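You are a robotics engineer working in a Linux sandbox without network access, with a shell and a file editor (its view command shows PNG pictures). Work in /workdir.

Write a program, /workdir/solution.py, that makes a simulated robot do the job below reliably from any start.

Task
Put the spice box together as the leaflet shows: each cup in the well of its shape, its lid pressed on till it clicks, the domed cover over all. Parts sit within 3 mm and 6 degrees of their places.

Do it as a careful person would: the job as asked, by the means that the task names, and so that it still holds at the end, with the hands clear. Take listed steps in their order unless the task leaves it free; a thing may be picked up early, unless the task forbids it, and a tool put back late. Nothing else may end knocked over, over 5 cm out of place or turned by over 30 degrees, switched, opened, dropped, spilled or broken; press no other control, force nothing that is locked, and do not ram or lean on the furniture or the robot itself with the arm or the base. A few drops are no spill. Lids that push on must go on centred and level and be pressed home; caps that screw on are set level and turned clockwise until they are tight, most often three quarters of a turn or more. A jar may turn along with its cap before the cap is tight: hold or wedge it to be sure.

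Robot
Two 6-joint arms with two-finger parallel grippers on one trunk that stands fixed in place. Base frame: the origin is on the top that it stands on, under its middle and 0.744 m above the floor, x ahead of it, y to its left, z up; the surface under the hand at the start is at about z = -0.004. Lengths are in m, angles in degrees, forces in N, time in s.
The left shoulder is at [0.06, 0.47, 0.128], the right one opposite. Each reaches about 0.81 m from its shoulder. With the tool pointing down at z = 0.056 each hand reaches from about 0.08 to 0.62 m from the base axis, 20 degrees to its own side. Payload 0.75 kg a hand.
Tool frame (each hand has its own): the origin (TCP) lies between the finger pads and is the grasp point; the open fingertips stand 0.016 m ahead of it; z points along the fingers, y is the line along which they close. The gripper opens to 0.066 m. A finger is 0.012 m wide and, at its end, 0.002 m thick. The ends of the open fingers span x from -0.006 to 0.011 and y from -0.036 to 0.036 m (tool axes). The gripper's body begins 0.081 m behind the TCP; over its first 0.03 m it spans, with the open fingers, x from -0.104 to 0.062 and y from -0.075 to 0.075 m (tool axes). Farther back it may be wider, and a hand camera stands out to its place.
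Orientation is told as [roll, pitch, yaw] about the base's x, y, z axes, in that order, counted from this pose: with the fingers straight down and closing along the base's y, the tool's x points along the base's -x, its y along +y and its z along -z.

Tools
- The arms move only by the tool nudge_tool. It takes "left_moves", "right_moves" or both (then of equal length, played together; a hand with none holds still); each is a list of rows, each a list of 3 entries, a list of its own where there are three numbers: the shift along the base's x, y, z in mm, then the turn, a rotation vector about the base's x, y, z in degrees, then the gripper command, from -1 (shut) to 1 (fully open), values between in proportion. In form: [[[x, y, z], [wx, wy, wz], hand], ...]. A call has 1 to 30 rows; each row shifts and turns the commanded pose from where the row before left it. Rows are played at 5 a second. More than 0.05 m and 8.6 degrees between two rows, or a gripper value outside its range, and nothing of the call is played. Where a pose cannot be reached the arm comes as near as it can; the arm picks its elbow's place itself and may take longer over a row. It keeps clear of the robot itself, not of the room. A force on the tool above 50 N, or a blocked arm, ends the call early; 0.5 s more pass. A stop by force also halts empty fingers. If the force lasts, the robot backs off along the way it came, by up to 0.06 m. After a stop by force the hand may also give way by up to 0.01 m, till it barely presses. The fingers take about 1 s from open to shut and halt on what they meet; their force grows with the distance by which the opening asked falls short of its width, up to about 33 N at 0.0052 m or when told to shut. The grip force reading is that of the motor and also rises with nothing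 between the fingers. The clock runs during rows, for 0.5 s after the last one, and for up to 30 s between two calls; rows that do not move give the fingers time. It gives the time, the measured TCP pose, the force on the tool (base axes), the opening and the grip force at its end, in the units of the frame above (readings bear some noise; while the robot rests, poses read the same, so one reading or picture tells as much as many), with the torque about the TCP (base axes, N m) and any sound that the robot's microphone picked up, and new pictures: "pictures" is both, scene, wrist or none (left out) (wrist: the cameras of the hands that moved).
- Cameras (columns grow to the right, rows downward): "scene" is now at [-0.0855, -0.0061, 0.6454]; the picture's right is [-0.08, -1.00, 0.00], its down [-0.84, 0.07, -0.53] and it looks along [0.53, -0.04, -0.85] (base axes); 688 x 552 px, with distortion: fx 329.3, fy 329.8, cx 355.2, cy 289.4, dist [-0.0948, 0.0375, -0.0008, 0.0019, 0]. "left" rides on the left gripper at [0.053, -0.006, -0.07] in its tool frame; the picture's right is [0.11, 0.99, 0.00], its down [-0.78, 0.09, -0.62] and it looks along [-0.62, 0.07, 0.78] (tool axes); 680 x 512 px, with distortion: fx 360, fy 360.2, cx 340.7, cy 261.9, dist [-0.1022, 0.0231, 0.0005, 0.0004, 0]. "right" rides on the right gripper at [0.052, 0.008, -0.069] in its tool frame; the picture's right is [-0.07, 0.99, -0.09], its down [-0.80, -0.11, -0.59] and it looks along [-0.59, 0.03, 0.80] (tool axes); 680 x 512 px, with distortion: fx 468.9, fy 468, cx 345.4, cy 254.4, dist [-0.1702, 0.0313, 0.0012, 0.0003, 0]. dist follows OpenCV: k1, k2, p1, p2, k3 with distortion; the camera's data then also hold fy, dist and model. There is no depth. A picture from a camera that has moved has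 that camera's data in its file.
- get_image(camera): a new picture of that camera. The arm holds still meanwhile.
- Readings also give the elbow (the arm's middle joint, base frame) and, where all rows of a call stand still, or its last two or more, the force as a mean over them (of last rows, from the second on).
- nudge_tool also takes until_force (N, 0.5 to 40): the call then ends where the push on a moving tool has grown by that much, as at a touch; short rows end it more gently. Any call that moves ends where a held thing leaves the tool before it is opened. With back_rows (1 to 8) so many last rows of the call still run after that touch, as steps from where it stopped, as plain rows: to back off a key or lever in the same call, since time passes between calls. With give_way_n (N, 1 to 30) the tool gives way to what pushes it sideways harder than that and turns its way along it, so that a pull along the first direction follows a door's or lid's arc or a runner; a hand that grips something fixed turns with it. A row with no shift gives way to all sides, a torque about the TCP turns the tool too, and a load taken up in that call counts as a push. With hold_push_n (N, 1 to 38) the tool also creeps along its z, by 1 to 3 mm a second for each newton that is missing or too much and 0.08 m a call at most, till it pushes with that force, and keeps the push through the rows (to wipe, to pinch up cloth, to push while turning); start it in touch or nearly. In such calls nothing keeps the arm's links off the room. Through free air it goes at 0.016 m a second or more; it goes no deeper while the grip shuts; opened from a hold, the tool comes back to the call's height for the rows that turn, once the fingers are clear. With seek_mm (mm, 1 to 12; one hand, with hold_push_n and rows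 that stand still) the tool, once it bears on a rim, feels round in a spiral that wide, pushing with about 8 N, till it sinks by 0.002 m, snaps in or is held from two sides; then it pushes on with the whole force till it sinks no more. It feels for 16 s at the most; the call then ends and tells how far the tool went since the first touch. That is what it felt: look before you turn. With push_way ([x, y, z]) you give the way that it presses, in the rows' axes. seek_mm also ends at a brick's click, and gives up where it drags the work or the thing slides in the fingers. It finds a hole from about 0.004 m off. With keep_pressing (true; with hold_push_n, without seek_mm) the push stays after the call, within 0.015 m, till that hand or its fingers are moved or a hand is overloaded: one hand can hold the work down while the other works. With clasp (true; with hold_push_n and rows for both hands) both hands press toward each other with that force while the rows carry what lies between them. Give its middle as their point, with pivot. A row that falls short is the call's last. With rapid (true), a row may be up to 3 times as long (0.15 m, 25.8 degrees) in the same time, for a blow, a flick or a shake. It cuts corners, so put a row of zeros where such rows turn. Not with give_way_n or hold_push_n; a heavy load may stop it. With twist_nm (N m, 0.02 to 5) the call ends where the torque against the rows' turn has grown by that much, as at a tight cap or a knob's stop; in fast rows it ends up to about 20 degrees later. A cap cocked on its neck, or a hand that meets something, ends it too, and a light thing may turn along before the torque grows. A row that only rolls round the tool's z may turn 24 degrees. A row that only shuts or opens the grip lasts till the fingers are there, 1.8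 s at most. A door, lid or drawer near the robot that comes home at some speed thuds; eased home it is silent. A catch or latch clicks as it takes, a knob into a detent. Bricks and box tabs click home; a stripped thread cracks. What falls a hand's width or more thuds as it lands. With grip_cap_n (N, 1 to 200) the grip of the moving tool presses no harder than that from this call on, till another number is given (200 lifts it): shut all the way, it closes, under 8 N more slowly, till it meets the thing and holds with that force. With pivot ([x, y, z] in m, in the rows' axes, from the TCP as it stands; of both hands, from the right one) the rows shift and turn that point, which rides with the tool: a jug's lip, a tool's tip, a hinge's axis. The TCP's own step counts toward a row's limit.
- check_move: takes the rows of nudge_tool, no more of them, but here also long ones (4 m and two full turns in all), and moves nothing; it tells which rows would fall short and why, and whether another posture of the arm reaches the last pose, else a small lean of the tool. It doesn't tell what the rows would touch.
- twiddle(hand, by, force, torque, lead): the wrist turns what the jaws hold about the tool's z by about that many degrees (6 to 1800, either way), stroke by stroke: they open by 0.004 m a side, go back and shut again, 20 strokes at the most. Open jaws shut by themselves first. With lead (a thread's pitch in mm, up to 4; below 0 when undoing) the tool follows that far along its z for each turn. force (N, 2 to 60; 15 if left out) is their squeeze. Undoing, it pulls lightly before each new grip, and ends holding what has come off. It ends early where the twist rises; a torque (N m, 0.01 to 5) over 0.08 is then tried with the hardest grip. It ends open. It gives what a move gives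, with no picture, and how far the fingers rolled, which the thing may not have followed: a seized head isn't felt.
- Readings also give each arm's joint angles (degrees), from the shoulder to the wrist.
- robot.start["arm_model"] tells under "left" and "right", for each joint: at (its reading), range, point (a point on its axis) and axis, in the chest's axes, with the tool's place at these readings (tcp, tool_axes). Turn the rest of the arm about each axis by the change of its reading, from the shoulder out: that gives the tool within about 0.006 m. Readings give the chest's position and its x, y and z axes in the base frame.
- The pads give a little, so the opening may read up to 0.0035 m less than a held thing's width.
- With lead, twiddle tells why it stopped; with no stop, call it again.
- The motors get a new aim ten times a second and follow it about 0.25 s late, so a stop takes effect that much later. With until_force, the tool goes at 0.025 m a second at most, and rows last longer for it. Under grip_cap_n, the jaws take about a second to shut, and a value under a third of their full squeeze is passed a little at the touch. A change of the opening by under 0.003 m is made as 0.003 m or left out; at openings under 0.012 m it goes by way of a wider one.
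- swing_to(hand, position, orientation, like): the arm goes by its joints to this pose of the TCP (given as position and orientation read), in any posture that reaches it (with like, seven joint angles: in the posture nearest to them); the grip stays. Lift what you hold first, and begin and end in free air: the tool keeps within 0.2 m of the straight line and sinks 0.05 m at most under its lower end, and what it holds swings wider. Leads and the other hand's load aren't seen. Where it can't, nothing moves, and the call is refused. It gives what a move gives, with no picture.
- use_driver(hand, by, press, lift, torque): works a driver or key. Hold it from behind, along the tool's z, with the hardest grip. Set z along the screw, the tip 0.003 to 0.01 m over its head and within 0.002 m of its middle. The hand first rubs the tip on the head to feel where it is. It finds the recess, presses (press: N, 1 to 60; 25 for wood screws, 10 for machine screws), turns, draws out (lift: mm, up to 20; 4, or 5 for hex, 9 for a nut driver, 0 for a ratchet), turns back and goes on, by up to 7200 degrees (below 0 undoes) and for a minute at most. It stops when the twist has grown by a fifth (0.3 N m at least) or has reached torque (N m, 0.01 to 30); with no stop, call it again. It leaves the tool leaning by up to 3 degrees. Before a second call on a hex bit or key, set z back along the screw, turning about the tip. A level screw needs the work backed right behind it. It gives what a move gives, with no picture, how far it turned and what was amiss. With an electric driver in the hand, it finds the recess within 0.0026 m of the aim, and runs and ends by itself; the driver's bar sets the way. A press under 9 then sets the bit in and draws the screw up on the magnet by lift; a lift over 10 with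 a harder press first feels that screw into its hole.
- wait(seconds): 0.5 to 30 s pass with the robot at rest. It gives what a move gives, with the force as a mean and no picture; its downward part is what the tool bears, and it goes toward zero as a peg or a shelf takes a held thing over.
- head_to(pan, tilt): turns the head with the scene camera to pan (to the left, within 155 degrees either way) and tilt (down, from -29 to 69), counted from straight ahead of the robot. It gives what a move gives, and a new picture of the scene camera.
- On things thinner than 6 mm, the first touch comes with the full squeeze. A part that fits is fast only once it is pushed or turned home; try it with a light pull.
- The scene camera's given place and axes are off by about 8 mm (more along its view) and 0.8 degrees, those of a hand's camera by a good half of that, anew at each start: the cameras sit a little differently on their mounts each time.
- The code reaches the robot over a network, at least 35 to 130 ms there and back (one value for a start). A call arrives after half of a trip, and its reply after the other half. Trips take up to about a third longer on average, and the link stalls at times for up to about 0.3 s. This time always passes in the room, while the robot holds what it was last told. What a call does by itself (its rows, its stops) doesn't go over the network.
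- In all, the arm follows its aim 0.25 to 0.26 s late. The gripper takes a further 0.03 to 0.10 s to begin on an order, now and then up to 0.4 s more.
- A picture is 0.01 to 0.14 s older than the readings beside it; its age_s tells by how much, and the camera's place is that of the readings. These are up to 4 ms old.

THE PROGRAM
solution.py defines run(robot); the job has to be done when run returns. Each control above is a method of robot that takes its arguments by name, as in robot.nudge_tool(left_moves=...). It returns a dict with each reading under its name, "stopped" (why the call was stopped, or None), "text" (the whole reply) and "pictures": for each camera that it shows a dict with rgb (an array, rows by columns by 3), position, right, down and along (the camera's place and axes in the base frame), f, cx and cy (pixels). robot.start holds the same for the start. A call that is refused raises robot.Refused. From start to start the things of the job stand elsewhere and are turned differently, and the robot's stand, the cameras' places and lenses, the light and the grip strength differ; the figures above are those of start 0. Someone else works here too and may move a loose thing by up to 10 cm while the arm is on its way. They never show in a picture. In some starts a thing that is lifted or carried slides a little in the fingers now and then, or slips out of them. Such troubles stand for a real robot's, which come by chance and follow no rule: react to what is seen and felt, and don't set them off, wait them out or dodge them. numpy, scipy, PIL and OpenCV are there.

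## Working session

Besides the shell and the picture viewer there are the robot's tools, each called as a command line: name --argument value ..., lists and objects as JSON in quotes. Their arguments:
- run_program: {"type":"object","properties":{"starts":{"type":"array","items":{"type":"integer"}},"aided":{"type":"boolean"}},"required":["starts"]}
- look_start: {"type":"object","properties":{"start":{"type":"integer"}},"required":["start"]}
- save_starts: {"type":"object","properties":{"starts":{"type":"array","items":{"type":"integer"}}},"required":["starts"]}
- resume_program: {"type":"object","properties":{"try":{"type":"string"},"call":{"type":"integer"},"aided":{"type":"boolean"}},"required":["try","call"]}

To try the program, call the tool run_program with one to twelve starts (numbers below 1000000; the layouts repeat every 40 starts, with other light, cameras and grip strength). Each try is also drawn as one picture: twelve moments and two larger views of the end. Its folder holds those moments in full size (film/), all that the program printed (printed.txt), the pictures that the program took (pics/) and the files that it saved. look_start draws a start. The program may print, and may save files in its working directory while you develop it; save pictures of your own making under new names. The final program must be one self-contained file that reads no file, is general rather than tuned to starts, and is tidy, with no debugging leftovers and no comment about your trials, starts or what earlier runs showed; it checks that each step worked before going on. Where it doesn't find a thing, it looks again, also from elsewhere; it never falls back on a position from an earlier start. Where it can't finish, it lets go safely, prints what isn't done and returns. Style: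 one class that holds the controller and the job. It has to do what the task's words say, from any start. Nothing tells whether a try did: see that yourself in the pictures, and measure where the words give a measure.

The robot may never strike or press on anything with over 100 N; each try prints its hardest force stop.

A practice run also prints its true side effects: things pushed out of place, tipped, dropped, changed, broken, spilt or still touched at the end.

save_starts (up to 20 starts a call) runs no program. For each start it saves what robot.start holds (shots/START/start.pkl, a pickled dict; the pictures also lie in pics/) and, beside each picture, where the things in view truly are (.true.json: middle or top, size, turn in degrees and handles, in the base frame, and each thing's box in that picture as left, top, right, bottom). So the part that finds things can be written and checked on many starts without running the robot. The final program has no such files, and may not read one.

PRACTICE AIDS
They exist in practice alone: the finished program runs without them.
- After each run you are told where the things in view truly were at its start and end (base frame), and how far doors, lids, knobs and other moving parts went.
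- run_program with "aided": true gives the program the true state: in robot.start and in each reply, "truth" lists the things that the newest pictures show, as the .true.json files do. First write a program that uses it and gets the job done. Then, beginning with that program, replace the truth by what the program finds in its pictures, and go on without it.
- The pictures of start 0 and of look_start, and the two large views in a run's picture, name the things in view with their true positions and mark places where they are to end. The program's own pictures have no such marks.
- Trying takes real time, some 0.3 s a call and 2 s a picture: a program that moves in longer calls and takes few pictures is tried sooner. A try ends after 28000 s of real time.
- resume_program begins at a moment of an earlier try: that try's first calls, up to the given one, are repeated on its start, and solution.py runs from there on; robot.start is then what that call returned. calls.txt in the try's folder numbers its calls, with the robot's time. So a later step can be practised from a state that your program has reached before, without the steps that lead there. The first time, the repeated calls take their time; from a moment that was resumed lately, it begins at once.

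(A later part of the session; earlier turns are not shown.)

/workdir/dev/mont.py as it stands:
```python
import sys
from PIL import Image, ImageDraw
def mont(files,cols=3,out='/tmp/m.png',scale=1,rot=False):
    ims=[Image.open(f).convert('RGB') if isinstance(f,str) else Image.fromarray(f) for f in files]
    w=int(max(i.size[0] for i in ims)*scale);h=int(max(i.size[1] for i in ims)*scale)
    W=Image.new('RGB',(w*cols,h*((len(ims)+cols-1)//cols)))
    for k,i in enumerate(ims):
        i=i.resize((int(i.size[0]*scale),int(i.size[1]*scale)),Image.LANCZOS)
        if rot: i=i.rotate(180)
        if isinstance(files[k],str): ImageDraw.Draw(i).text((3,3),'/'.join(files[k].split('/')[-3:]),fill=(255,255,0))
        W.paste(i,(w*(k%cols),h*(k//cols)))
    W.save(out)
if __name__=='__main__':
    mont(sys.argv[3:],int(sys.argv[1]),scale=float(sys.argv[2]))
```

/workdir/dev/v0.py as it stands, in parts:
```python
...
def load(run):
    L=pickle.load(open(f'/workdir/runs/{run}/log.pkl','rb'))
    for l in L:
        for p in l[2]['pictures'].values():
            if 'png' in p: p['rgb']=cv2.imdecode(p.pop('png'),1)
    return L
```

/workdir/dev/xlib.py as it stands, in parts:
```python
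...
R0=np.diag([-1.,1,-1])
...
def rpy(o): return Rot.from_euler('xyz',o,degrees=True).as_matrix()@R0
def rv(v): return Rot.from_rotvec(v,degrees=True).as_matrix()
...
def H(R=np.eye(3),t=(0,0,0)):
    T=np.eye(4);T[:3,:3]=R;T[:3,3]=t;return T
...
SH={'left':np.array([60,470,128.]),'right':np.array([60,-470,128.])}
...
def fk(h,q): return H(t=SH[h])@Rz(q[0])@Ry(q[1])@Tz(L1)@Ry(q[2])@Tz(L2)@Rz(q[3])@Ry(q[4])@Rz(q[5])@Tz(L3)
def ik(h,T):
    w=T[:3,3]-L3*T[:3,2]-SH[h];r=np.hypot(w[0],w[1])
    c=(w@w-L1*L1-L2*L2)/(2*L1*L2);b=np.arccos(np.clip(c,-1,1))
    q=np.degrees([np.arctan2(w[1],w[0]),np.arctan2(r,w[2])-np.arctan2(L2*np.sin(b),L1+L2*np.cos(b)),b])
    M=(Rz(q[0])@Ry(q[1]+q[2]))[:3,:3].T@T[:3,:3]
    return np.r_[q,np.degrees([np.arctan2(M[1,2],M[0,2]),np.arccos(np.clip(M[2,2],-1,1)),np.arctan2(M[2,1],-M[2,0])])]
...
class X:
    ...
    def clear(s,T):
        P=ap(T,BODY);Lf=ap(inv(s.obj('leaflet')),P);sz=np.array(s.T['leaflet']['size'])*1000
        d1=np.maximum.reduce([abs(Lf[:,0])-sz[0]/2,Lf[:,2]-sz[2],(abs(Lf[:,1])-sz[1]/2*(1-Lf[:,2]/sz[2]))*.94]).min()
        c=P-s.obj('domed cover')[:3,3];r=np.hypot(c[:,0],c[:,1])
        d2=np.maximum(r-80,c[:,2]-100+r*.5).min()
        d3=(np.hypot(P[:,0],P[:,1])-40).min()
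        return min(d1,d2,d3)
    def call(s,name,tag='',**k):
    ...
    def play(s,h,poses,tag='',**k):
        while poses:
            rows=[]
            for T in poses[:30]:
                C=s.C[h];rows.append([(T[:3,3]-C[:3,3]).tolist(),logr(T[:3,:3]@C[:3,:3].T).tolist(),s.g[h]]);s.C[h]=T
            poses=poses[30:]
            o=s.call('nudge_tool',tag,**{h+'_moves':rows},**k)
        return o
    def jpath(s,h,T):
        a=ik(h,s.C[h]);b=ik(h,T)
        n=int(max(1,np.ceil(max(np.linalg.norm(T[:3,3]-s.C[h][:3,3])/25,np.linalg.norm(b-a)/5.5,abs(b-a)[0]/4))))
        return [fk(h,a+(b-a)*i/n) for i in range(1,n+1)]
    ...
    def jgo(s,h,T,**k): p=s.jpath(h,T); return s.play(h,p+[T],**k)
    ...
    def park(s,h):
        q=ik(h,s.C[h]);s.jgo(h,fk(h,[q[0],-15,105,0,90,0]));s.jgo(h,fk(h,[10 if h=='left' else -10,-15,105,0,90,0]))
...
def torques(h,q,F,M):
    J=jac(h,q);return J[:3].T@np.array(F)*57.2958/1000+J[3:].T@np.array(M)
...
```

View /tmp/m.png

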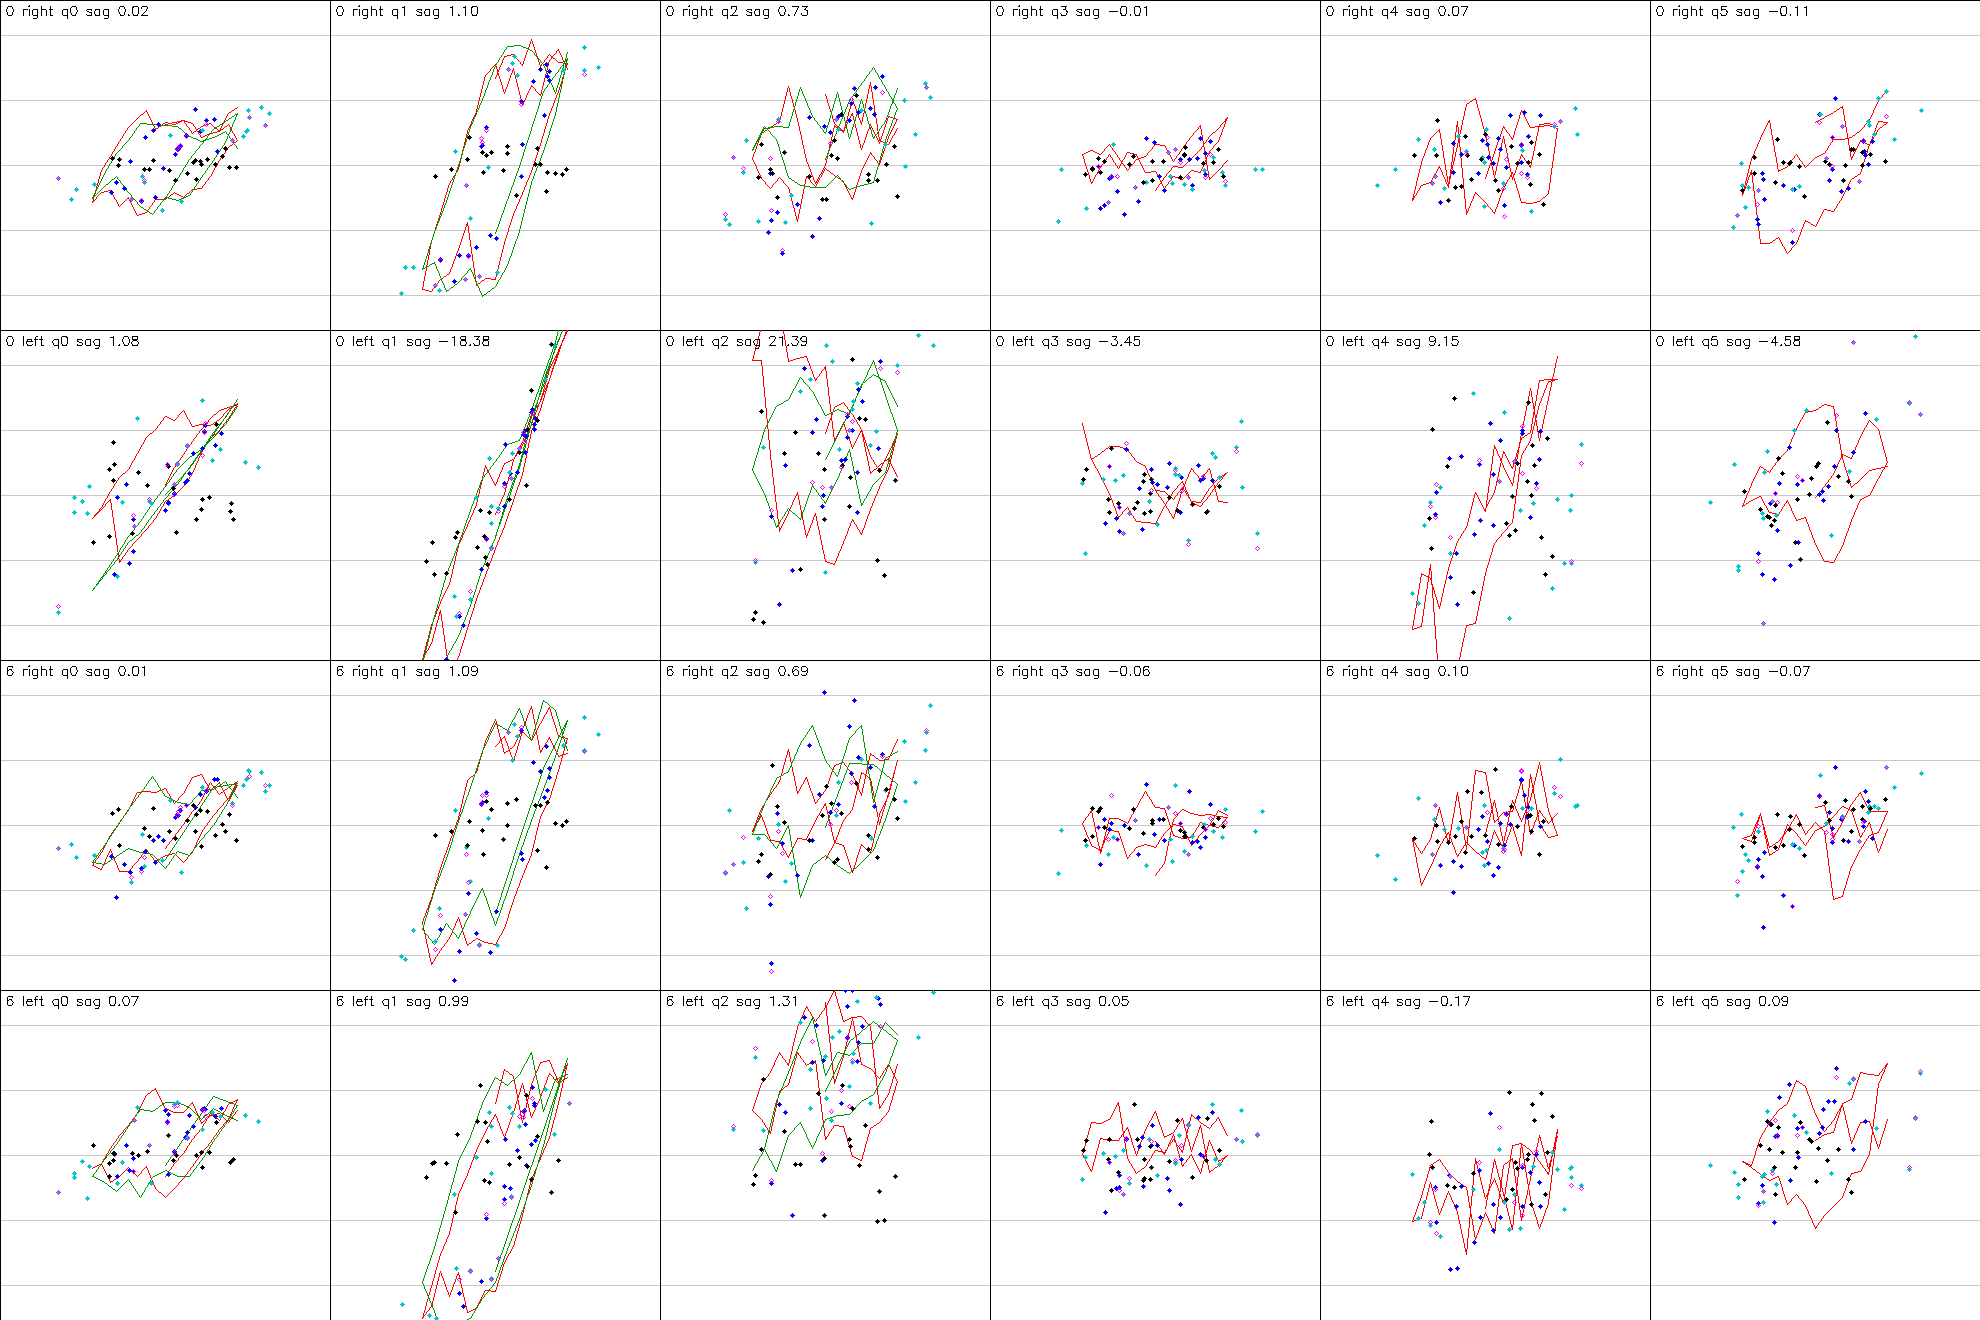

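```bash
cd /workdir/dev; cat > a7.py <<'E'
from xlib import *
for s in (0,6):
    O=pickle.load(open(f'../runs/006_start{s}/out.pkl','rb'))
    for h,q0 in (('right',[-25,36,58,0,74,0.]),('left',[10,43,40,8,65,20.])):
        if s==0 and h=='left': continue
        q0=np.array(q0);Rr=rv([0,0,-q0[0]])
        for tag in ('dither','r1','r4'):
            E=np.array([Rr@(fk(h,q0+o[3])[:3,3]-fk(h,q0+o[2])[:3,3]) for o in O if o[0]==h and o[1]==tag])
            print(s,h,tag,E.mean(0),E.std(0))
O=pickle.load(open(f'../runs/006_start6/out.pkl','rb'))
for o in O:
    if o[0]=='right' and o[1] in('all','j2'): print(o[1],o[2],o[3],o[2]-o[3],o[4])
import v0
L=v0.load('003_start0');o=L[5][2]
for k,v in o.items():
    if k not in('pictures','truth','text'): print(k,v)
for l in L[5:]:
    if l[2]['pictures']:
        print({k:v for k,v in list(l[2]['pictures'].values())[0].items() if k!='rgb'});break
E
python3 a7.py
```

```text
0 right dither [ -2.71   0.11 -14.33] [0.82 0.65 1.24]
0 right r1 [ -1.95  -0.54 -13.33] [1.65 2.1  6.52]
0 right r4 [ -1.94  -0.24 -14.45] [1.55 2.25 6.97]
6 right dither [ -2.62  -0.15 -14.  ] [0.92 0.84 1.24]
6 right r1 [ -1.85   0.34 -13.83] [1.86 2.35 6.64]
6 right r4 [ -1.94  -0.39 -14.35] [1.54 2.67 6.76]
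6 left dither [ -1.29   0.84 -19.39] [1.33 1.05 1.71]
6 left r1 [ -0.21  -0.51 -17.61] [1.34 2.23 7.04]
6 left r4 [  0.33   0.05 -18.28] [1.44 2.47 6.94]
all [0. 0. 0. 0. 0. 0.] [ 0.19  0.49  0.95  0.33  0.16 -0.2 ] [-0.19 -0.49 -0.95 -0.33 -0.16  0.2 ] 19.8
all [0.1  0.2  0.17 0.07 0.08 0.12] [ 0.19  0.61  1.    0.31 -0.02 -0.09] [-0.09 -0.41 -0.83 -0.24  0.09  0.22] 20.5
all [0.2  0.4  0.35 0.15 0.15 0.25] [0.2  1.01 1.01 0.05 0.39 0.28] [ 0.   -0.61 -0.66  0.1  -0.24 -0.03] 21.4
all [0.3  0.6  0.52 0.22 0.22 0.38] [0.2  0.98 1.09 0.05 0.13 0.28] [ 0.1  -0.38 -0.57  0.17  0.09  0.09] 22.1
all [0.4 0.8 0.7 0.3 0.3 0.5] [0.22 1.24 0.99 0.15 0.37 0.27] [ 0.18 -0.44 -0.29  0.15 -0.07  0.23] 22.9
all [0.5  1.   0.88 0.38 0.38 0.62] [0.18 1.32 1.21 0.25 0.27 0.31] [ 0.32 -0.32 -0.33  0.13  0.1   0.32] 23.6
all [0.6  1.2  1.05 0.45 0.45 0.75] [0.37 1.39 1.73 0.31 0.07 0.58] [ 0.23 -0.19 -0.68  0.14  0.38  0.17] 24.4
all [0.7  1.4  1.23 0.53 0.53 0.88] [0.42 1.81 1.67 0.4  0.51 0.7 ] [ 0.28 -0.41 -0.45  0.12  0.01  0.17] 25.2
all [0.8 1.6 1.4 0.6 0.6 1. ] [0.47 2.03 1.59 0.49 0.78 0.83] [ 0.33 -0.43 -0.19  0.11 -0.18  0.17] 25.9
all [0.7  1.4  1.23 0.53 0.53 0.88] [0.5  2.07 1.7  0.49 0.72 0.87] [ 0.2  -0.67 -0.47  0.04 -0.2   0.01] 26.7
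all [0.6  1.2  1.05 0.45 0.45 0.75] [0.48 2.1  1.66 0.4  0.54 0.77] [ 0.12 -0.9  -0.61  0.05 -0.09 -0.02] 27.4
all [0.5  1.   0.88 0.38 0.38 0.62] [0.46 2.03 1.78 0.39 0.08 0.75] [ 0.04 -1.03 -0.91 -0.02  0.29 -0.12] 28.2
all [0.4 0.8 0.7 0.3 0.3 0.5] [0.46 2.12 1.54 0.4  0.63 0.75] [-0.06 -1.32 -0.84 -0.1  -0.33 -0.25] 28.9
all [0.3  0.6  0.52 0.22 0.22 0.38] [0.52 2.09 1.58 0.18 0.33 0.86] [-0.22 -1.49 -1.06  0.05 -0.1  -0.49] 29.6
all [0.2  0.4  0.35 0.15 0.15 0.25] [0.49 2.07 1.19 0.09 0.43 0.76] [-0.29 -1.67 -0.84  0.06 -0.28 -0.51] 30.4
all [0.1  0.2  0.17 0.07 0.08 0.12] [0.33 2.09 0.99 0.08 0.22 0.1 ] [-0.23 -1.89 -0.82 -0.01 -0.14  0.02] 31.1
all [0. 0. 0. 0. 0. 0.] [ 0.24  2.02  0.52  0.11  0.36 -0.09] [-0.24 -2.02 -0.52 -0.11 -0.36  0.09] 31.9
all [-0.1  -0.2  -0.17 -0.07 -0.08 -0.12] [ 0.19  1.8   0.48  0.02  0.22 -0.12] [-0.29 -2.   -0.66 -0.09 -0.3  -0.01] 32.6
all [-0.2  -0.4  -0.35 -0.15 -0.15 -0.25] [-0.01  1.57  0.45 -0.03  0.08 -0.39] [-0.19 -1.97 -0.8  -0.12 -0.23  0.14] 33.4
all [-0.3  -0.6  -0.52 -0.22 -0.22 -0.38] [-0.02  1.42  0.26 -0.03  0.11 -0.4 ] [-0.28 -2.02 -0.79 -0.2  -0.34  0.03] 34.1
all [-0.4 -0.8 -0.7 -0.3 -0.3 -0.5] [-0.04  1.01  0.24 -0.31 -0.15 -0.44] [-0.36 -1.81 -0.94  0.01 -0.15 -0.06] 34.9
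all [-0.5  -1.   -0.88 -0.38 -0.38 -0.62] [-0.14  0.96 -0.06 -0.39 -0.11 -0.52] [-0.36 -1.96 -0.82  0.02 -0.26 -0.11] 35.6
all [-0.6  -1.2  -1.05 -0.45 -0.45 -0.75] [-0.4   0.86 -0.24 -0.31 -0.02 -0.9 ] [-0.2  -2.06 -0.81 -0.14 -0.43  0.15] 36.4
all [-0.7  -1.4  -1.23 -0.53 -0.53 -0.88] [-0.35  0.76 -0.61 -0.42  0.04 -0.82] [-0.35 -2.16 -0.61 -0.1  -0.57 -0.06] 37.1
all [-0.8 -1.6 -1.4 -0.6 -0.6 -1. ] [-0.48  0.24 -0.67 -0.66 -0.39 -0.97] [-0.32 -1.84 -0.73  0.06 -0.21 -0.03] 37.8
all [-0.7  -1.4  -1.23 -0.53 -0.53 -0.88] [-0.48  0.26 -0.66 -0.69 -0.21 -0.86] [-0.22 -1.66 -0.56  0.17 -0.31 -0.01] 38.6
all [-0.6  -1.2  -1.05 -0.45 -0.45 -0.75] [-0.51  0.23 -0.6  -0.29 -0.24 -0.91] [-0.09 -1.43 -0.45 -0.16 -0.21  0.16] 39.3
all [-0.5  -1.   -0.88 -0.38 -0.38 -0.62] [-0.51  0.23 -0.52 -0.49 -0.41 -0.46] [ 0.01 -1.23 -0.35  0.11  0.04 -0.16] 40.3
all [-0.4 -0.8 -0.7 -0.3 -0.3 -0.5] [-0.5   0.25 -0.59 -0.41 -0.05 -0.38] [ 0.1  -1.05 -0.11  0.11 -0.25 -0.12] 41.0
all [-0.3  -0.6  -0.52 -0.22 -0.22 -0.38] [-0.54  0.15 -0.08 -0.3  -0.38 -0.45] [ 0.24 -0.75 -0.45  0.07  0.15  0.07] 41.8
all [-0.2  -0.4  -0.35 -0.15 -0.15 -0.25] [-0.45  0.29 -0.03 -0.34  0.14 -0.25] [ 0.25 -0.69 -0.32  0.19 -0.29  0.  ] 42.5
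all [-0.1  -0.2  -0.17 -0.07 -0.08 -0.12] [-0.35  0.25  0.35 -0.39 -0.4  -0.03] [ 0.25 -0.45 -0.52  0.31  0.32 -0.09] 43.2
all [0. 0. 0. 0. 0. 0.] [-0.28  0.28  0.42 -0.19 -0.31 -0.02] [ 0.28 -0.28 -0.42  0.19  0.31  0.02] 44.0
all [0.1  0.2  0.17 0.07 0.08 0.12] [-0.06  0.74  0.41 -0.11  0.15  0.07] [ 0.16 -0.54 -0.23  0.19 -0.08  0.05] 44.9
all [0.2  0.4  0.35 0.15 0.15 0.25] [-0.03  0.89  0.56  0.18  0.15  0.12] [ 0.23 -0.49 -0.21 -0.03 -0.    0.13] 45.7
all [0.3  0.6  0.52 0.22 0.22 0.38] [-0.06  0.96  0.82  0.27  0.22  0.16] [ 0.36 -0.36 -0.3  -0.04  0.01  0.21] 46.4
all [0.4 0.8 0.7 0.3 0.3 0.5] [0.02 0.98 1.16 0.34 0.05 0.32] [ 0.38 -0.18 -0.46 -0.04  0.25  0.18] 47.2
all [0.5  1.   0.88 0.38 0.38 0.62] [0.24 1.53 1.01 0.3  0.55 0.66] [ 0.26 -0.53 -0.14  0.08 -0.17 -0.03] 47.9
all [0.6  1.2  1.05 0.45 0.45 0.75] [0.28 1.62 1.24 0.4  0.43 0.66] [ 0.32 -0.42 -0.19  0.05  0.02  0.09] 48.6
all [0.7  1.4  1.23 0.53 0.53 0.88] [0.52 1.97 1.41 0.36 0.61 1.02] [ 0.18 -0.57 -0.19  0.17 -0.09 -0.14] 49.4
all [0.8 1.6 1.4 0.6 0.6 1. ] [0.5  2.14 1.43 0.47 0.61 0.97] [ 0.3  -0.54 -0.03  0.13 -0.01  0.03] 50.1
j2 [0. 0. 0. 0. 0. 0.] [ 0.15  2.    0.71 -0.1   0.09 -0.03] [-0.15 -2.   -0.71  0.1  -0.09  0.03] 92.9
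j2 [0.   0.   0.47 0.   0.   0.  ] [ 0.12  1.85  0.68  0.01 -0.03 -0.08] [-0.12 -1.85 -0.22 -0.01  0.03  0.08] 93.7
j2 [0.   0.   0.93 0.   0.   0.  ] [ 0.16  1.73  1.16  0.11  0.01 -0.07] [-0.16 -1.73 -0.22 -0.11 -0.01  0.07] 94.4
j2 [0.  0.  1.4 0.  0.  0. ] [ 0.14  1.68  1.78  0.01 -0.06 -0.06] [-0.14 -1.68 -0.38 -0.01  0.06  0.06] 95.2
j2 [0.   0.   1.17 0.   0.   0.  ] [ 0.14  1.66  1.81  0.01 -0.07 -0.07] [-0.14 -1.66 -0.64 -0.01  0.07  0.07] 95.9
j2 [0.   0.   0.93 0.   0.   0.  ] [ 0.16  1.59  1.82  0.01  0.29 -0.05] [-0.16 -1.59 -0.89 -0.01 -0.29  0.05] 96.6
j2 [0.  0.  0.7 0.  0.  0. ] [ 0.13  1.6   1.68 -0.09  0.32 -0.04] [-0.13 -1.6  -0.98  0.09 -0.32  0.04] 97.4
j2 [0.   0.   0.47 0.   0.   0.  ] [ 0.15  1.6   1.53  0.22  0.18 -0.11] [-0.15 -1.6  -1.06 -0.22 -0.18  0.11] 98.1
j2 [0.   0.   0.23 0.   0.   0.  ] [ 0.15  1.67  1.23  0.11  0.2  -0.08] [-0.15 -1.67 -1.   -0.11 -0.2   0.08] 98.9
j2 [0. 0. 0. 0. 0. 0.] [ 0.15  1.63  0.92  0.01  0.35 -0.05] [-0.15 -1.63 -0.92 -0.01 -0.35  0.05] 99.6
j2 [ 0.    0.   -0.23  0.    0.    0.  ] [ 0.14  1.62  0.76  0.01 -0.09 -0.07] [-0.14 -1.62 -1.   -0.01  0.09  0.07] 100.4
j2 [ 0.    0.   -0.47  0.    0.    0.  ] [ 0.13  1.6   0.78  0.01 -0.08 -0.07] [-0.13 -1.6  -1.25 -0.01  0.08  0.07] 101.1
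j2 [ 0.   0.  -0.7  0.   0.   0. ] [ 0.17  1.68 -0.01  0.01  0.43 -0.03] [-0.17 -1.68 -0.69 -0.01 -0.43  0.03] 101.8
j2 [ 0.    0.   -0.93  0.    0.    0.  ] [ 0.15  1.66 -0.06 -0.08  0.41 -0.12] [-0.15 -1.66 -0.87  0.08 -0.41  0.12] 102.6
j2 [ 0.    0.   -1.17  0.    0.    0.  ] [ 0.03  1.73 -0.4   0.26  0.48 -0.34] [-0.03 -1.73 -0.76 -0.26 -0.48  0.34] 103.5
j2 [ 0.   0.  -1.4  0.   0.   0. ] [ 0.06  1.68 -0.64  0.03  0.46 -0.14] [-0.06 -1.68 -0.76 -0.03 -0.46  0.14] 104.3
j2 [ 0.    0.   -1.17  0.    0.    0.  ] [ 0.06  1.68 -0.64  0.03  0.46 -0.14] [-0.06 -1.68 -0.53 -0.03 -0.46  0.14] 105.0
j2 [ 0.    0.   -0.93  0.    0.    0.  ] [ 0.07  1.62 -0.6   0.01  0.08 -0.03] [-0.07 -1.62 -0.33 -0.01 -0.08  0.03] 105.8
j2 [ 0.   0.  -0.7  0.   0.   0. ] [ 0.1   1.7  -0.42 -0.   -0.08  0.  ] [-0.1  -1.7  -0.28  0.    0.08 -0.  ] 106.5
j2 [ 0.    0.   -0.47  0.    0.    0.  ] [ 0.06  1.7  -0.41 -0.1   0.11 -0.01] [-0.06 -1.7  -0.06  0.1  -0.11  0.01] 107.2
j2 [ 0.    0.   -0.23  0.    0.    0.  ] [ 0.07  1.67 -0.31  0.01  0.24 -0.03] [-0.07 -1.67  0.08 -0.01 -0.24  0.03] 108.0
j2 [0. 0. 0. 0. 0. 0.] [ 0.08  1.71  0.19  0.    0.1  -0.02] [-0.08 -1.71 -0.19 -0.   -0.1   0.02] 108.7
j2 [0.   0.   0.23 0.   0.   0.  ] [ 0.06  1.65  0.55 -0.1  -0.1  -0.01] [-0.06 -1.65 -0.32  0.1   0.1   0.01] 109.5
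j2 [0.   0.   0.47 0.   0.   0.  ] [ 0.06  1.67  0.49  0.01  0.14 -0.04] [-0.06 -1.67 -0.02 -0.01 -0.14  0.04] 110.2
j2 [0.  0.  0.7 0.  0.  0. ] [ 0.07  1.65  0.63  0.01  0.12 -0.03] [-0.07 -1.65  0.07 -0.01 -0.12  0.03] 111.0
j2 [0.   0.   0.93 0.   0.   0.  ] [ 0.1   1.62  1.45  0.   -0.37 -0.  ] [-0.1  -1.62 -0.52 -0.    0.37  0.  ] 111.7
j2 [0.   0.   1.17 0.   0.   0.  ] [ 0.07  1.65  1.34  0.21  0.11 -0.09] [-0.07 -1.65 -0.17 -0.21 -0.11  0.09] 112.5
j2 [0.  0.  1.4 0.  0.  0. ] [ 0.03  1.65  1.52  0.12  0.02 -0.1 ] [-0.03 -1.65 -0.12 -0.12 -0.02  0.1 ] 113.2
stopped None
t 17.4
left_position [0.2749, 0.5072, 0.2257]
left_orientation [-0.6, -0.1, 9.4]
left_contact_force [1.8, -1.2, 2.9]
left_wrist_torque [0.0, 0.05, -0.08]
left_grip_width 0.0659
left_grasp_force 0.1
left_joint angles [-10.4, -26.8, 0.0, 116.2, 0.6, 90.5, -1.0]
left_elbow [-0.021, 0.455, 0.423]
right_position [0.2774, -0.5082, 0.2327]
right_orientation [1.4, -0.1, -9.8]
right_contact_force [4.4, 0.8, 4.5]
right_wrist_torque [-0.02, 0.13, -0.13]
right_grip_width 0.0659
right_grasp_force 0.1
right_joint angles [-11.2, -26.2, 0.0, 114.5, 1.4, 91.7, -1.4]
right_elbow [-0.018, -0.4549, 0.4228]
chest position [-0.0001, -0.0001, 0.1279]
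chest axes [[1.0, 0.0, 0.0], [0.0, 1.0, 0.0], [0.0, 0.0, 1.0]]
head pan, tilt [0.0, 59.9]
{'position': array([-0.088, -0.   ,  0.643]), 'right': array([-0., -1.,  0.]), 'down': array([-0.865,  0.   , -0.501]), 'along': array([ 0.501, -0.   , -0.865]), 'f': 329.3, 'cx': 355.2, 'cy': 289.4, 'fy': 329.8, 'dist': array([-0.095,  0.037, -0.001,  0.002,  0.   ]), 'model': 'radial', 'age_s': 0.04}
```

```bash
cd /workdir; cat > dev/x5.py <<'E'
def run(robot):
    x=X(robot);rng=np.random.default_rng(0)
    for h in SH: x.park(h)
    out=[]
    for h in SH:
        sg=1 if h=='left' else -1
        q0=np.array([-sg*30,-10,100,0,90,0.])
        T=fk(h,q0);x.jgo(h,T)
        o=x.call('swing_to',hand=h,position=(T[:3,3]/1000).tolist(),orientation=Rot.from_matrix(T[:3,:3]@R0).as_euler('xyz',degrees=True).tolist())
        def rec(o,tag): out.append((h,tag,ik(h,x.C[h]),{k[len(h)+1:]:v for k,v in o.items() if k.startswith(h)},o['t']))
        def go(qs,tag): rec(x.play(h,[fk(h,q) for q in qs]),tag)
        n=0
        while n<30:
            q=np.array([-sg*rng.uniform(62,70),rng.uniform(-20,50),rng.uniform(35,135),rng.uniform(-35,35),rng.uniform(40,115),rng.uniform(-140,140)])
            T=fk(h,q)
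            if T[2,3]<170 or T[2,2]>-.7 or T[2,3]>330 or x.clear(T)<40 or min(x.clear(P) for P in x.jpath(h,T))<30: continue
            n+=1;rec(x.jgo(h,T),'wide')
        q0=np.array([-sg*70,30,55,0,95,0.]);x.jgo(h,fk(h,[q0[0],0,80,0,95,0]));x.jgo(h,fk(h,q0))
        q=q0.copy()
        for j,a in ((2,.1),(4,.1),(1,.15)):
            for s,m in ((1,12),(-1,22)):
                for i in range(m): q=q+np.eye(6)[j]*a*s;go([q],'j%d'%j)
        x.park(h)
    pickle.dump(out,open('out.pkl','wb'))
E
cat dev/xlib.py dev/x5.py > solution.py
```

```text
(no output)
```

run_program --starts '[6,1]' --aided true

```text
start 6: the program ran to its end; ended at 519 s after 297 calls; force stops 0; side effects: none; picture: runs/007_start6/film.png
truly, at the start (base frame, m): spice box base middle [0.232, 0.006, 0.006], turned -35.0 degrees; round spice cup middle [0.239, 0.284, 0.015], turned -23.0 degrees; square spice cup middle [0.312, 0.231, 0.015], turned 158.0 degrees; hexagonal spice cup middle [0.058, 0.147, 0.015], turned 103.0 degrees; oval spice cup middle [0.415, -0.025, 0.015], turned 26.0 degrees; domed cover middle [0.35, -0.286, 0.046], turned 85.0 degrees; round copper lid middle [0.069, -0.342, 0.008], turned -85.0 degrees; square copper lid middle [0.343, -0.144, 0.008], turned -118.0 degrees; hexagonal copper lid middle [0.2, -0.289, 0.008], turned -74.0 degrees; oval copper lid middle [0.118, 0.326, 0.008], turned -95.0 degrees; leaflet middle [0.559, -0.049, 0.132], turned -96.0 degrees
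truly, at the end (base frame, m): spice box base middle [0.232, 0.006, 0.006], turned -35.0 degrees; round spice cup middle [0.239, 0.284, 0.015], turned -23.0 degrees; square spice cup middle [0.312, 0.231, 0.015], turned 158.0 degrees; hexagonal spice cup middle [0.058, 0.147, 0.015], turned 103.0 degrees; oval spice cup middle [0.415, -0.025, 0.015], turned 26.0 degrees; domed cover middle [0.35, -0.286, 0.046], turned 85.0 degrees; round copper lid middle [0.069, -0.342, 0.008], turned -85.0 degrees; square copper lid middle [0.343, -0.144, 0.008], turned -118.0 degrees; hexagonal copper lid middle [0.2, -0.289, 0.008], turned -74.0 degrees; oval copper lid middle [0.118, 0.326, 0.008], turned -95.0 degrees

start 1: the program ran to its end; ended at 536 s after 297 calls; force stops 0; side effects: none; picture: runs/007_start1/film.png
truly, at the start (base frame, m): spice box base middle [0.331, -0.061, 0.002], turned -82.0 degrees; round spice cup middle [0.442, -0.034, 0.011], turned 119.0 degrees; square spice cup middle [0.195, 0.066, 0.011], turned -110.0 degrees; hexagonal spice cup middle [0.474, 0.017, 0.011], turned 148.0 degrees; oval spice cup middle [0.385, 0.142, 0.011], turned 175.0 degrees; domed cover middle [0.334, -0.351, 0.042], turned 45.0 degrees; round copper lid middle [0.134, -0.328, 0.004], turned 97.0 degrees; square copper lid middle [0.357, 0.293, 0.004], turned -139.0 degrees; hexagonal copper lid middle [0.282, -0.193, 0.004], turned 69.0 degrees; oval copper lid middle [0.161, -0.228, 0.004], turned -7.0 degrees; leaflet middle [0.603, -0.193, 0.127], turned -103.0 degrees
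truly, at the end (base frame, m): spice box base middle [0.331, -0.061, 0.002], turned -82.0 degrees; round spice cup middle [0.442, -0.034, 0.011], turned 119.0 degrees; square spice cup middle [0.195, 0.066, 0.011], turned -110.0 degrees; hexagonal spice cup middle [0.474, 0.017, 0.011], turned 148.0 degrees; oval spice cup middle [0.385, 0.142, 0.011], turned 175.0 degrees; domed cover middle [0.334, -0.351, 0.042], turned 45.0 degrees; round copper lid middle [0.134, -0.328, 0.004], turned 97.0 degrees; square copper lid middle [0.357, 0.293, 0.004], turned -139.0 degrees; hexagonal copper lid middle [0.282, -0.193, 0.004], turned 69.0 degrees; oval copper lid middle [0.161, -0.228, 0.004], turned -7.0 degrees
```

```bash
cd /workdir/dev; cat > a8.py <<'E'
from xlib import *
np.set_printoptions(precision=3)
def qj(h,r):
    a=np.array(r['joint angles']);q=np.r_[a[0],a[1]+11.31,a[3]-11.31,a[4:]]
    if h=='left': q[[0,3,5]]*=-1
    return q
def feats(q):
    s=lambda a:np.sin(np.radians(a));c=lambda a:np.cos(np.radians(a))
    f=q[1]+q[2];zr=s(f)*c(q[4])+c(f)*s(q[4])*c(q[3])
    return [[],[s(q[1]),s(f),zr],[s(f),zr],[s(f)*s(q[4])*s(q[3])],[c(f)*s(q[4])+s(f)*c(q[4])*c(q[3])],[]]
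if __name__=='__main__':
  for s in (6,1):
    O=pickle.load(open(f'../runs/007_start{s}/out.pkl','rb'))
    for h in SH:
        D=[o for o in O if o[0]==h]
        C=np.array([o[2] for o in D]);Q=np.array([qj(h,o[3]) for o in D]);Qp=np.array([ik(h,H(rpy(o[3]['orientation']),np.array(o[3]['position'])*1000)) for o in D])
        print(s,h,'pose-joint',(Qp-Q).mean(0),(Qp-Q).std(0),'xyz',np.std([fk(h,a)[:3,3]-fk(h,b)[:3,3] for a,b in zip(Q,Qp)],0))
        Tq=np.array([torques(h,q,o[3]['contact_force'],o[3]['wrist_torque']) for q,o in zip(Q,D)])
        for j in range(6):
            A=np.array([[t[j],1]+feats(q)[j] for q,t in zip(Q,Tq)]);b=Q[:,j]-C[:,j]
            w=np.linalg.lstsq(A,b,rcond=None)[0];print('  ',j,w,'res',(A@w-b).std().round(3),'band wide',np.abs(A[:30,0]*w[0]).mean().round(2),np.abs(A[:30,0]*w[0]).std().round(2))
        if s==6 and h=='right':
            for o,q,c,t in zip(D,Q,C,Tq):
                if o[1]!='wide': print(o[1],c[[1,2,4]].round(2),q[[1,2,4]].round(2),t[[1,2,4]].round(2))
E
python3 a8.py
```

```text
6 left pose-joint [ 0.005 -0.113  0.13  -0.    -0.055 -0.065] [0.033 0.038 0.061 0.036 0.061 0.036] xyz [0.229 0.189 0.269]
   0 [0.046 0.152] res 0.145 band wide 0.02 0.02
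   1 [ 0.156  0.673  0.178  0.031 -0.447] res 0.396 band wide 0.13 0.12
   2 [ 0.089 -3.438  4.006  0.539] res 0.265 band wide 0.26 0.1
   3 [ 0.16   0.175 -0.621] res 0.122 band wide 0.04 0.03
   4 [0.045 0.04  0.336] res 0.218 band wide 0.08 0.05
   5 [2.165 0.024] res 0.165 band wide 0.23 0.07
6 right pose-joint [ 0.002 -0.101  0.136 -0.003 -0.068  0.045] [0.034 0.039 0.065 0.033 0.06  0.047] xyz [0.245 0.184 0.258]
   0 [0.128 0.216] res 0.196 band wide 0.09 0.06
   1 [ 0.245  1.079 -0.093 -0.335  0.275] res 0.417 band wide 0.15 0.12
   2 [ 0.074 -8.629  8.998 -0.052] res 0.22 band wide 0.23 0.06
   3 [-0.032 -0.09  -0.987] res 0.119 band wide 0.01 0.01
   4 [0.04  0.216 0.465] res 0.218 band wide 0.08 0.03
   5 [1.594 0.064] res 0.154 band wide 0.17 0.07
j2 [30.  55.1 95. ] [30.51 55.99 95.  ] [0.69 1.3  0.74]
j2 [30.  55.2 95. ] [30.51 55.99 95.  ] [-0.06  0.93  0.83]
j2 [30.  55.3 95. ] [30.51 55.99 95.  ] [-0.1  -0.28 -0.06]
j2 [30.  55.4 95. ] [30.51 55.99 95.  ] [0.61 1.5  0.84]
j2 [30.  55.5 95. ] [30.51 55.99 95.  ] [-0.49 -0.12  0.14]
j2 [30.  55.6 95. ] [30.51 55.99 95.  ] [-1.06 -1.41 -0.48]
j2 [30.  55.7 95. ] [30.51 55.99 94.9 ] [-1.36 -2.3  -1.1 ]
j2 [30.  55.8 95. ] [30.51 56.09 94.8 ] [-1.31 -2.58 -1.37]
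j2 [30.  55.9 95. ] [30.51 56.19 94.7 ] [-1.55 -2.68 -1.31]
j2 [30. 56. 95.] [30.51 56.19 95.3 ] [0.41 2.19 1.52]
j2 [30.  56.1 95. ] [30.51 56.19 95.3 ] [-0.23 -0.1   0.09]
j2 [30.  56.2 95. ] [30.51 56.19 95.3 ] [-0.51 -0.17  0.17]
j2 [30.  56.1 95. ] [30.51 56.19 95.3 ] [-0.08 -0.11 -0.  ]
j2 [30. 56. 95.] [30.51 56.19 95.3 ] [-0.42 -0.1   0.18]
j2 [30.  55.9 95. ] [30.51 56.19 95.5 ] [0.73 2.74 1.88]
j2 [30.  55.8 95. ] [30.51 56.19 95.3 ] [0.49 1.8  1.34]
j2 [30.  55.7 95. ] [30.51 56.19 95.3 ] [0.6 2.2 1.5]
j2 [30.  55.6 95. ] [30.51 55.89 95.5 ] [1.17 4.13 2.73]
j2 [30.  55.5 95. ] [30.51 55.89 95.5 ] [1.2  4.13 2.76]
j2 [30.  55.4 95. ] [30.61 55.79 95.5 ] [0.93 2.72 1.87]
j2 [30.  55.3 95. ] [30.61 55.79 95.5 ] [0.64 2.67 2.  ]
j2 [30.  55.2 95. ] [30.61 55.69 95.6 ] [1.3  3.92 2.47]
j2 [30.  55.1 95. ] [30.61 55.69 95.2 ] [0.01 0.1  0.17]
j2 [30. 55. 95.] [30.61 55.69 95.2 ] [0.52 1.55 1.08]
j2 [30.  54.9 95. ] [30.61 55.69 95.2 ] [1.31 3.36 2.07]
j2 [30.  54.8 95. ] [30.61 55.69 95.2 ] [1.17 3.6  2.31]
j2 [30.  54.7 95. ] [30.61 55.29 95.4 ] [1.29 3.9  2.48]
j2 [30.  54.6 95. ] [30.81 54.99 95.4 ] [0.65 2.33 1.67]
j2 [30.  54.5 95. ] [30.81 54.99 95.4 ] [1.26 3.11 1.86]
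j2 [30.  54.4 95. ] [30.81 54.69 95.6 ] [1.87 4.26 2.48]
j2 [30.  54.3 95. ] [30.81 54.59 95.4 ] [0.48 2.07 1.53]
j2 [30.  54.2 95. ] [30.81 54.59 95.4 ] [1.   3.57 2.42]
j2 [30.  54.1 95. ] [30.81 54.59 95.4 ] [0.78 1.53 0.94]
j2 [30. 54. 95.] [30.81 54.59 95.2 ] [0.55 0.92 0.56]
j4 [30.  54.  95.1] [30.81 54.59 95.2 ] [ 0.09 -0.68 -0.55]
j4 [30.  54.  95.2] [30.81 54.59 95.2 ] [-0.12 -0.98 -0.69]
j4 [30.  54.  95.3] [30.81 54.59 95.2 ] [-0.25 -1.09 -0.65]
j4 [30.  54.  95.4] [30.81 54.39 95.7 ] [1.13 3.1  1.95]
j4 [30.  54.  95.5] [30.81 54.39 95.7 ] [0.74 1.96 1.28]
j4 [30.  54.  95.6] [30.81 54.39 95.7 ] [0.68 1.75 1.15]
j4 [30.  54.  95.7] [30.81 54.39 95.7 ] [0.56 1.72 1.18]
j4 [30.  54.  95.8] [30.81 54.39 95.7 ] [-0.19 -0.53 -0.25]
j4 [30.  54.  95.9] [30.81 54.39 96.  ] [0.27 1.17 0.74]
j4 [30. 54. 96.] [30.81 54.39 96.  ] [0.36 1.1  0.61]
j4 [30.  54.  96.1] [30.81 54.39 96.2 ] [0.68 1.57 0.85]
j4 [30.  54.  96.2] [30.81 54.39 96.2 ] [0.82 1.26 0.57]
j4 [30.  54.  96.1] [30.81 54.39 96.3 ] [1.39 2.7  1.46]
j4 [30. 54. 96.] [30.81 54.39 96.3 ] [1.16 2.79 1.63]
j4 [30.  54.  95.9] [30.81 54.39 96.3 ] [1.31 2.73 1.53]
j4 [30.  54.  95.8] [30.81 54.39 96.3 ] [1.38 4.01 2.62]
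j4 [30.  54.  95.7] [30.81 54.39 96.3 ] [0.9  3.59 2.54]
j4 [30.  54.  95.6] [30.81 54.39 95.8 ] [0.32 0.21 0.08]
j4 [30.  54.  95.5] [30.81 54.39 95.8 ] [-0.03 -0.05  0.07]
j4 [30.  54.  95.4] [30.81 54.39 95.8 ] [0.18 1.55 1.25]
j4 [30.  54.  95.3] [30.81 54.39 95.8 ] [0.62 1.71 1.13]
j4 [30.  54.  95.2] [30.81 54.39 95.8 ] [0.75 1.99 1.31]
j4 [30.  54.  95.1] [30.81 54.29 95.1 ] [-0.76 -1.78 -1.  ]
j4 [30. 54. 95.] [30.81 54.29 95.1 ] [-0.75 -1.58 -0.84]
j4 [30.  54.  94.9] [30.81 54.29 95.1 ] [-0.06  0.45  0.39]
j4 [30.  54.  94.8] [30.81 54.29 95.1 ] [-0.02  0.28  0.2 ]
j4 [30.  54.  94.7] [30.81 54.29 95.1 ] [0.44 1.23 0.85]
j4 [30.  54.  94.6] [30.81 54.29 95.1 ] [0.73 1.29 0.72]
j4 [30.  54.  94.5] [30.81 54.29 95.1 ] [1.02 3.43 2.33]
j4 [30.  54.  94.4] [30.81 54.29 95.1 ] [1.87 3.76 2.12]
j4 [30.  54.  94.3] [30.81 54.29 94.6 ] [-0.1  -0.32 -0.11]
j4 [30.  54.  94.2] [30.81 54.29 94.6 ] [0.7  1.81 1.15]
j4 [30.  54.  94.1] [30.81 54.29 94.6 ] [0.72 1.7  1.06]
j4 [30. 54. 94.] [30.81 54.29 94.6 ] [0.49 1.49 1.02]
j1 [30.15 54.   94.  ] [30.81 54.29 94.6 ] [0.75 2.43 1.74]
j1 [30.3 54.  94. ] [30.81 54.29 94.2 ] [-0.6   0.27  0.66]
j1 [30.45 54.   94.  ] [30.81 54.29 94.  ] [-0.89 -0.19  0.42]
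j1 [30.6 54.  94. ] [31.01 54.29 94.1 ] [-0.04  1.02  0.83]
j1 [30.75 54.   94.  ] [31.01 54.29 94.1 ] [-0.85  0.16  0.71]
j1 [30.9 54.  94. ] [31.21 54.29 94.3 ] [-0.31  1.15  1.11]
j1 [31.05 54.   94.  ] [31.41 54.29 94.3 ] [-0.39  1.04  1.19]
j1 [31.2 54.  94. ] [31.41 54.29 94.  ] [-1.37 -1.07 -0.04]
j1 [31.35 54.   94.  ] [31.51 54.29 93.9 ] [-1.59 -1.21 -0.1 ]
j1 [31.5 54.  94. ] [31.51 54.39 93.8 ] [-2.19 -1.66 -0.1 ]
j1 [31.65 54.   94.  ] [32.11 54.39 94.4 ] [0.77 3.04 2.1 ]
j1 [31.8 54.  94. ] [32.21 54.39 94.3 ] [0.55 2.47 1.91]
j1 [31.65 54.   94.  ] [32.21 54.39 94.3 ] [-0.29  1.09  1.07]
j1 [31.5 54.  94. ] [32.21 54.39 94.1 ] [-0.64 -0.64 -0.12]
j1 [31.35 54.   94.  ] [32.21 54.39 94.2 ] [0.89 2.64 1.66]
j1 [31.2 54.  94. ] [32.21 54.39 94.5 ] [1.68 3.29 1.78]
j1 [31.05 54.   94.  ] [32.21 54.39 94.4 ] [ 0.76 -0.31 -0.62]
j1 [30.9 54.  94. ] [32.21 54.39 94.3 ] [ 0.4  -1.51 -1.44]
j1 [30.75 54.   94.  ] [32.21 54.39 94.3 ] [ 1.16  0.33 -0.48]
j1 [30.6 54.  94. ] [32.21 54.39 94.5 ] [ 1.19  0.61 -0.09]
j1 [30.45 54.   94.  ] [32.21 54.39 94.2 ] [ 0.75 -0.98 -1.36]
j1 [30.3 54.  94. ] [32.21 54.39 94.4 ] [ 1.37 -0.05 -0.89]
j1 [30.15 54.   94.  ] [31.91 54.39 94.3 ] [ 0.63 -1.89 -1.91]
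j1 [30. 54. 94.] [31.81 54.39 94.2 ] [ 0.26 -2.25 -2.01]
j1 [29.85 54.   94.  ] [31.81 54.39 94.2 ] [ 1.49 -0.63 -1.45]
j1 [29.7 54.  94. ] [31.51 54.39 94.3 ] [ 1.28 -0.71 -1.3 ]
j1 [29.55 54.   94.  ] [31.51 54.39 94.5 ] [ 2.29  1.43 -0.13]
j1 [29.4 54.  94. ] [31.31 54.39 94.5 ] [ 1.31 -0.38 -1.01]
j1 [29.25 54.   94.  ] [31.11 54.39 94.4 ] [ 2.07  1.12 -0.27]
j1 [29.1 54.  94. ] [31.11 54.29 94.6 ] [2.46 1.71 0.02]
j1 [28.95 54.   94.  ] [30.81 54.29 94.3 ] [ 0.64 -1.28 -1.41]
j1 [28.8 54.  94. ] [30.71 54.29 94.4 ] [ 1.23 -0.56 -1.28]
j1 [28.65 54.   94.  ] [30.51 54.29 94.4 ] [ 1.25 -0.73 -1.27]
j1 [28.5 54.  94. ] [30.41 54.29 94.5 ] [ 1.92  0.33 -0.89]
1 left pose-joint [ 0.007 -0.126  0.139  0.001 -0.069 -0.051] [0.03  0.048 0.065 0.033 0.064 0.047] xyz [0.211 0.172 0.34 ]
   0 [0.094 0.205] res 0.177 band wide 0.05 0.04
   1 [ 0.131  8.062  0.305 -7.407 -0.24 ] res 0.432 band wide 0.1 0.09
   2 [ 0.069 -0.61   1.142  0.267] res 0.286 band wide 0.2 0.07
   3 [ 0.266  0.121 -0.53 ] res 0.128 band wide 0.08 0.06
   4 [0.065 0.027 0.515] res 0.247 band wide 0.12 0.06
   5 [1.259 0.178] res 0.177 band wide 0.14 0.04
1 right pose-joint [-0.014 -0.105  0.117 -0.002 -0.059  0.058] [0.028 0.046 0.056 0.032 0.049 0.034] xyz [0.213 0.18  0.315]
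   0 [ 0.024 -0.043] res 0.169 band wide 0.02 0.01
   1 [ 0.134 -3.026  0.014  3.831  0.271] res 0.441 band wide 0.09 0.08
   2 [ 0.068 -2.081  2.396  0.104] res 0.261 band wide 0.21 0.06
   3 [ 0.024 -0.187 -0.956] res 0.112 band wide 0.01 0.01
   4 [0.038 0.203 0.475] res 0.246 band wide 0.07 0.03
   5 [1.674 0.186] res 0.161 band wide 0.24 0.07
```

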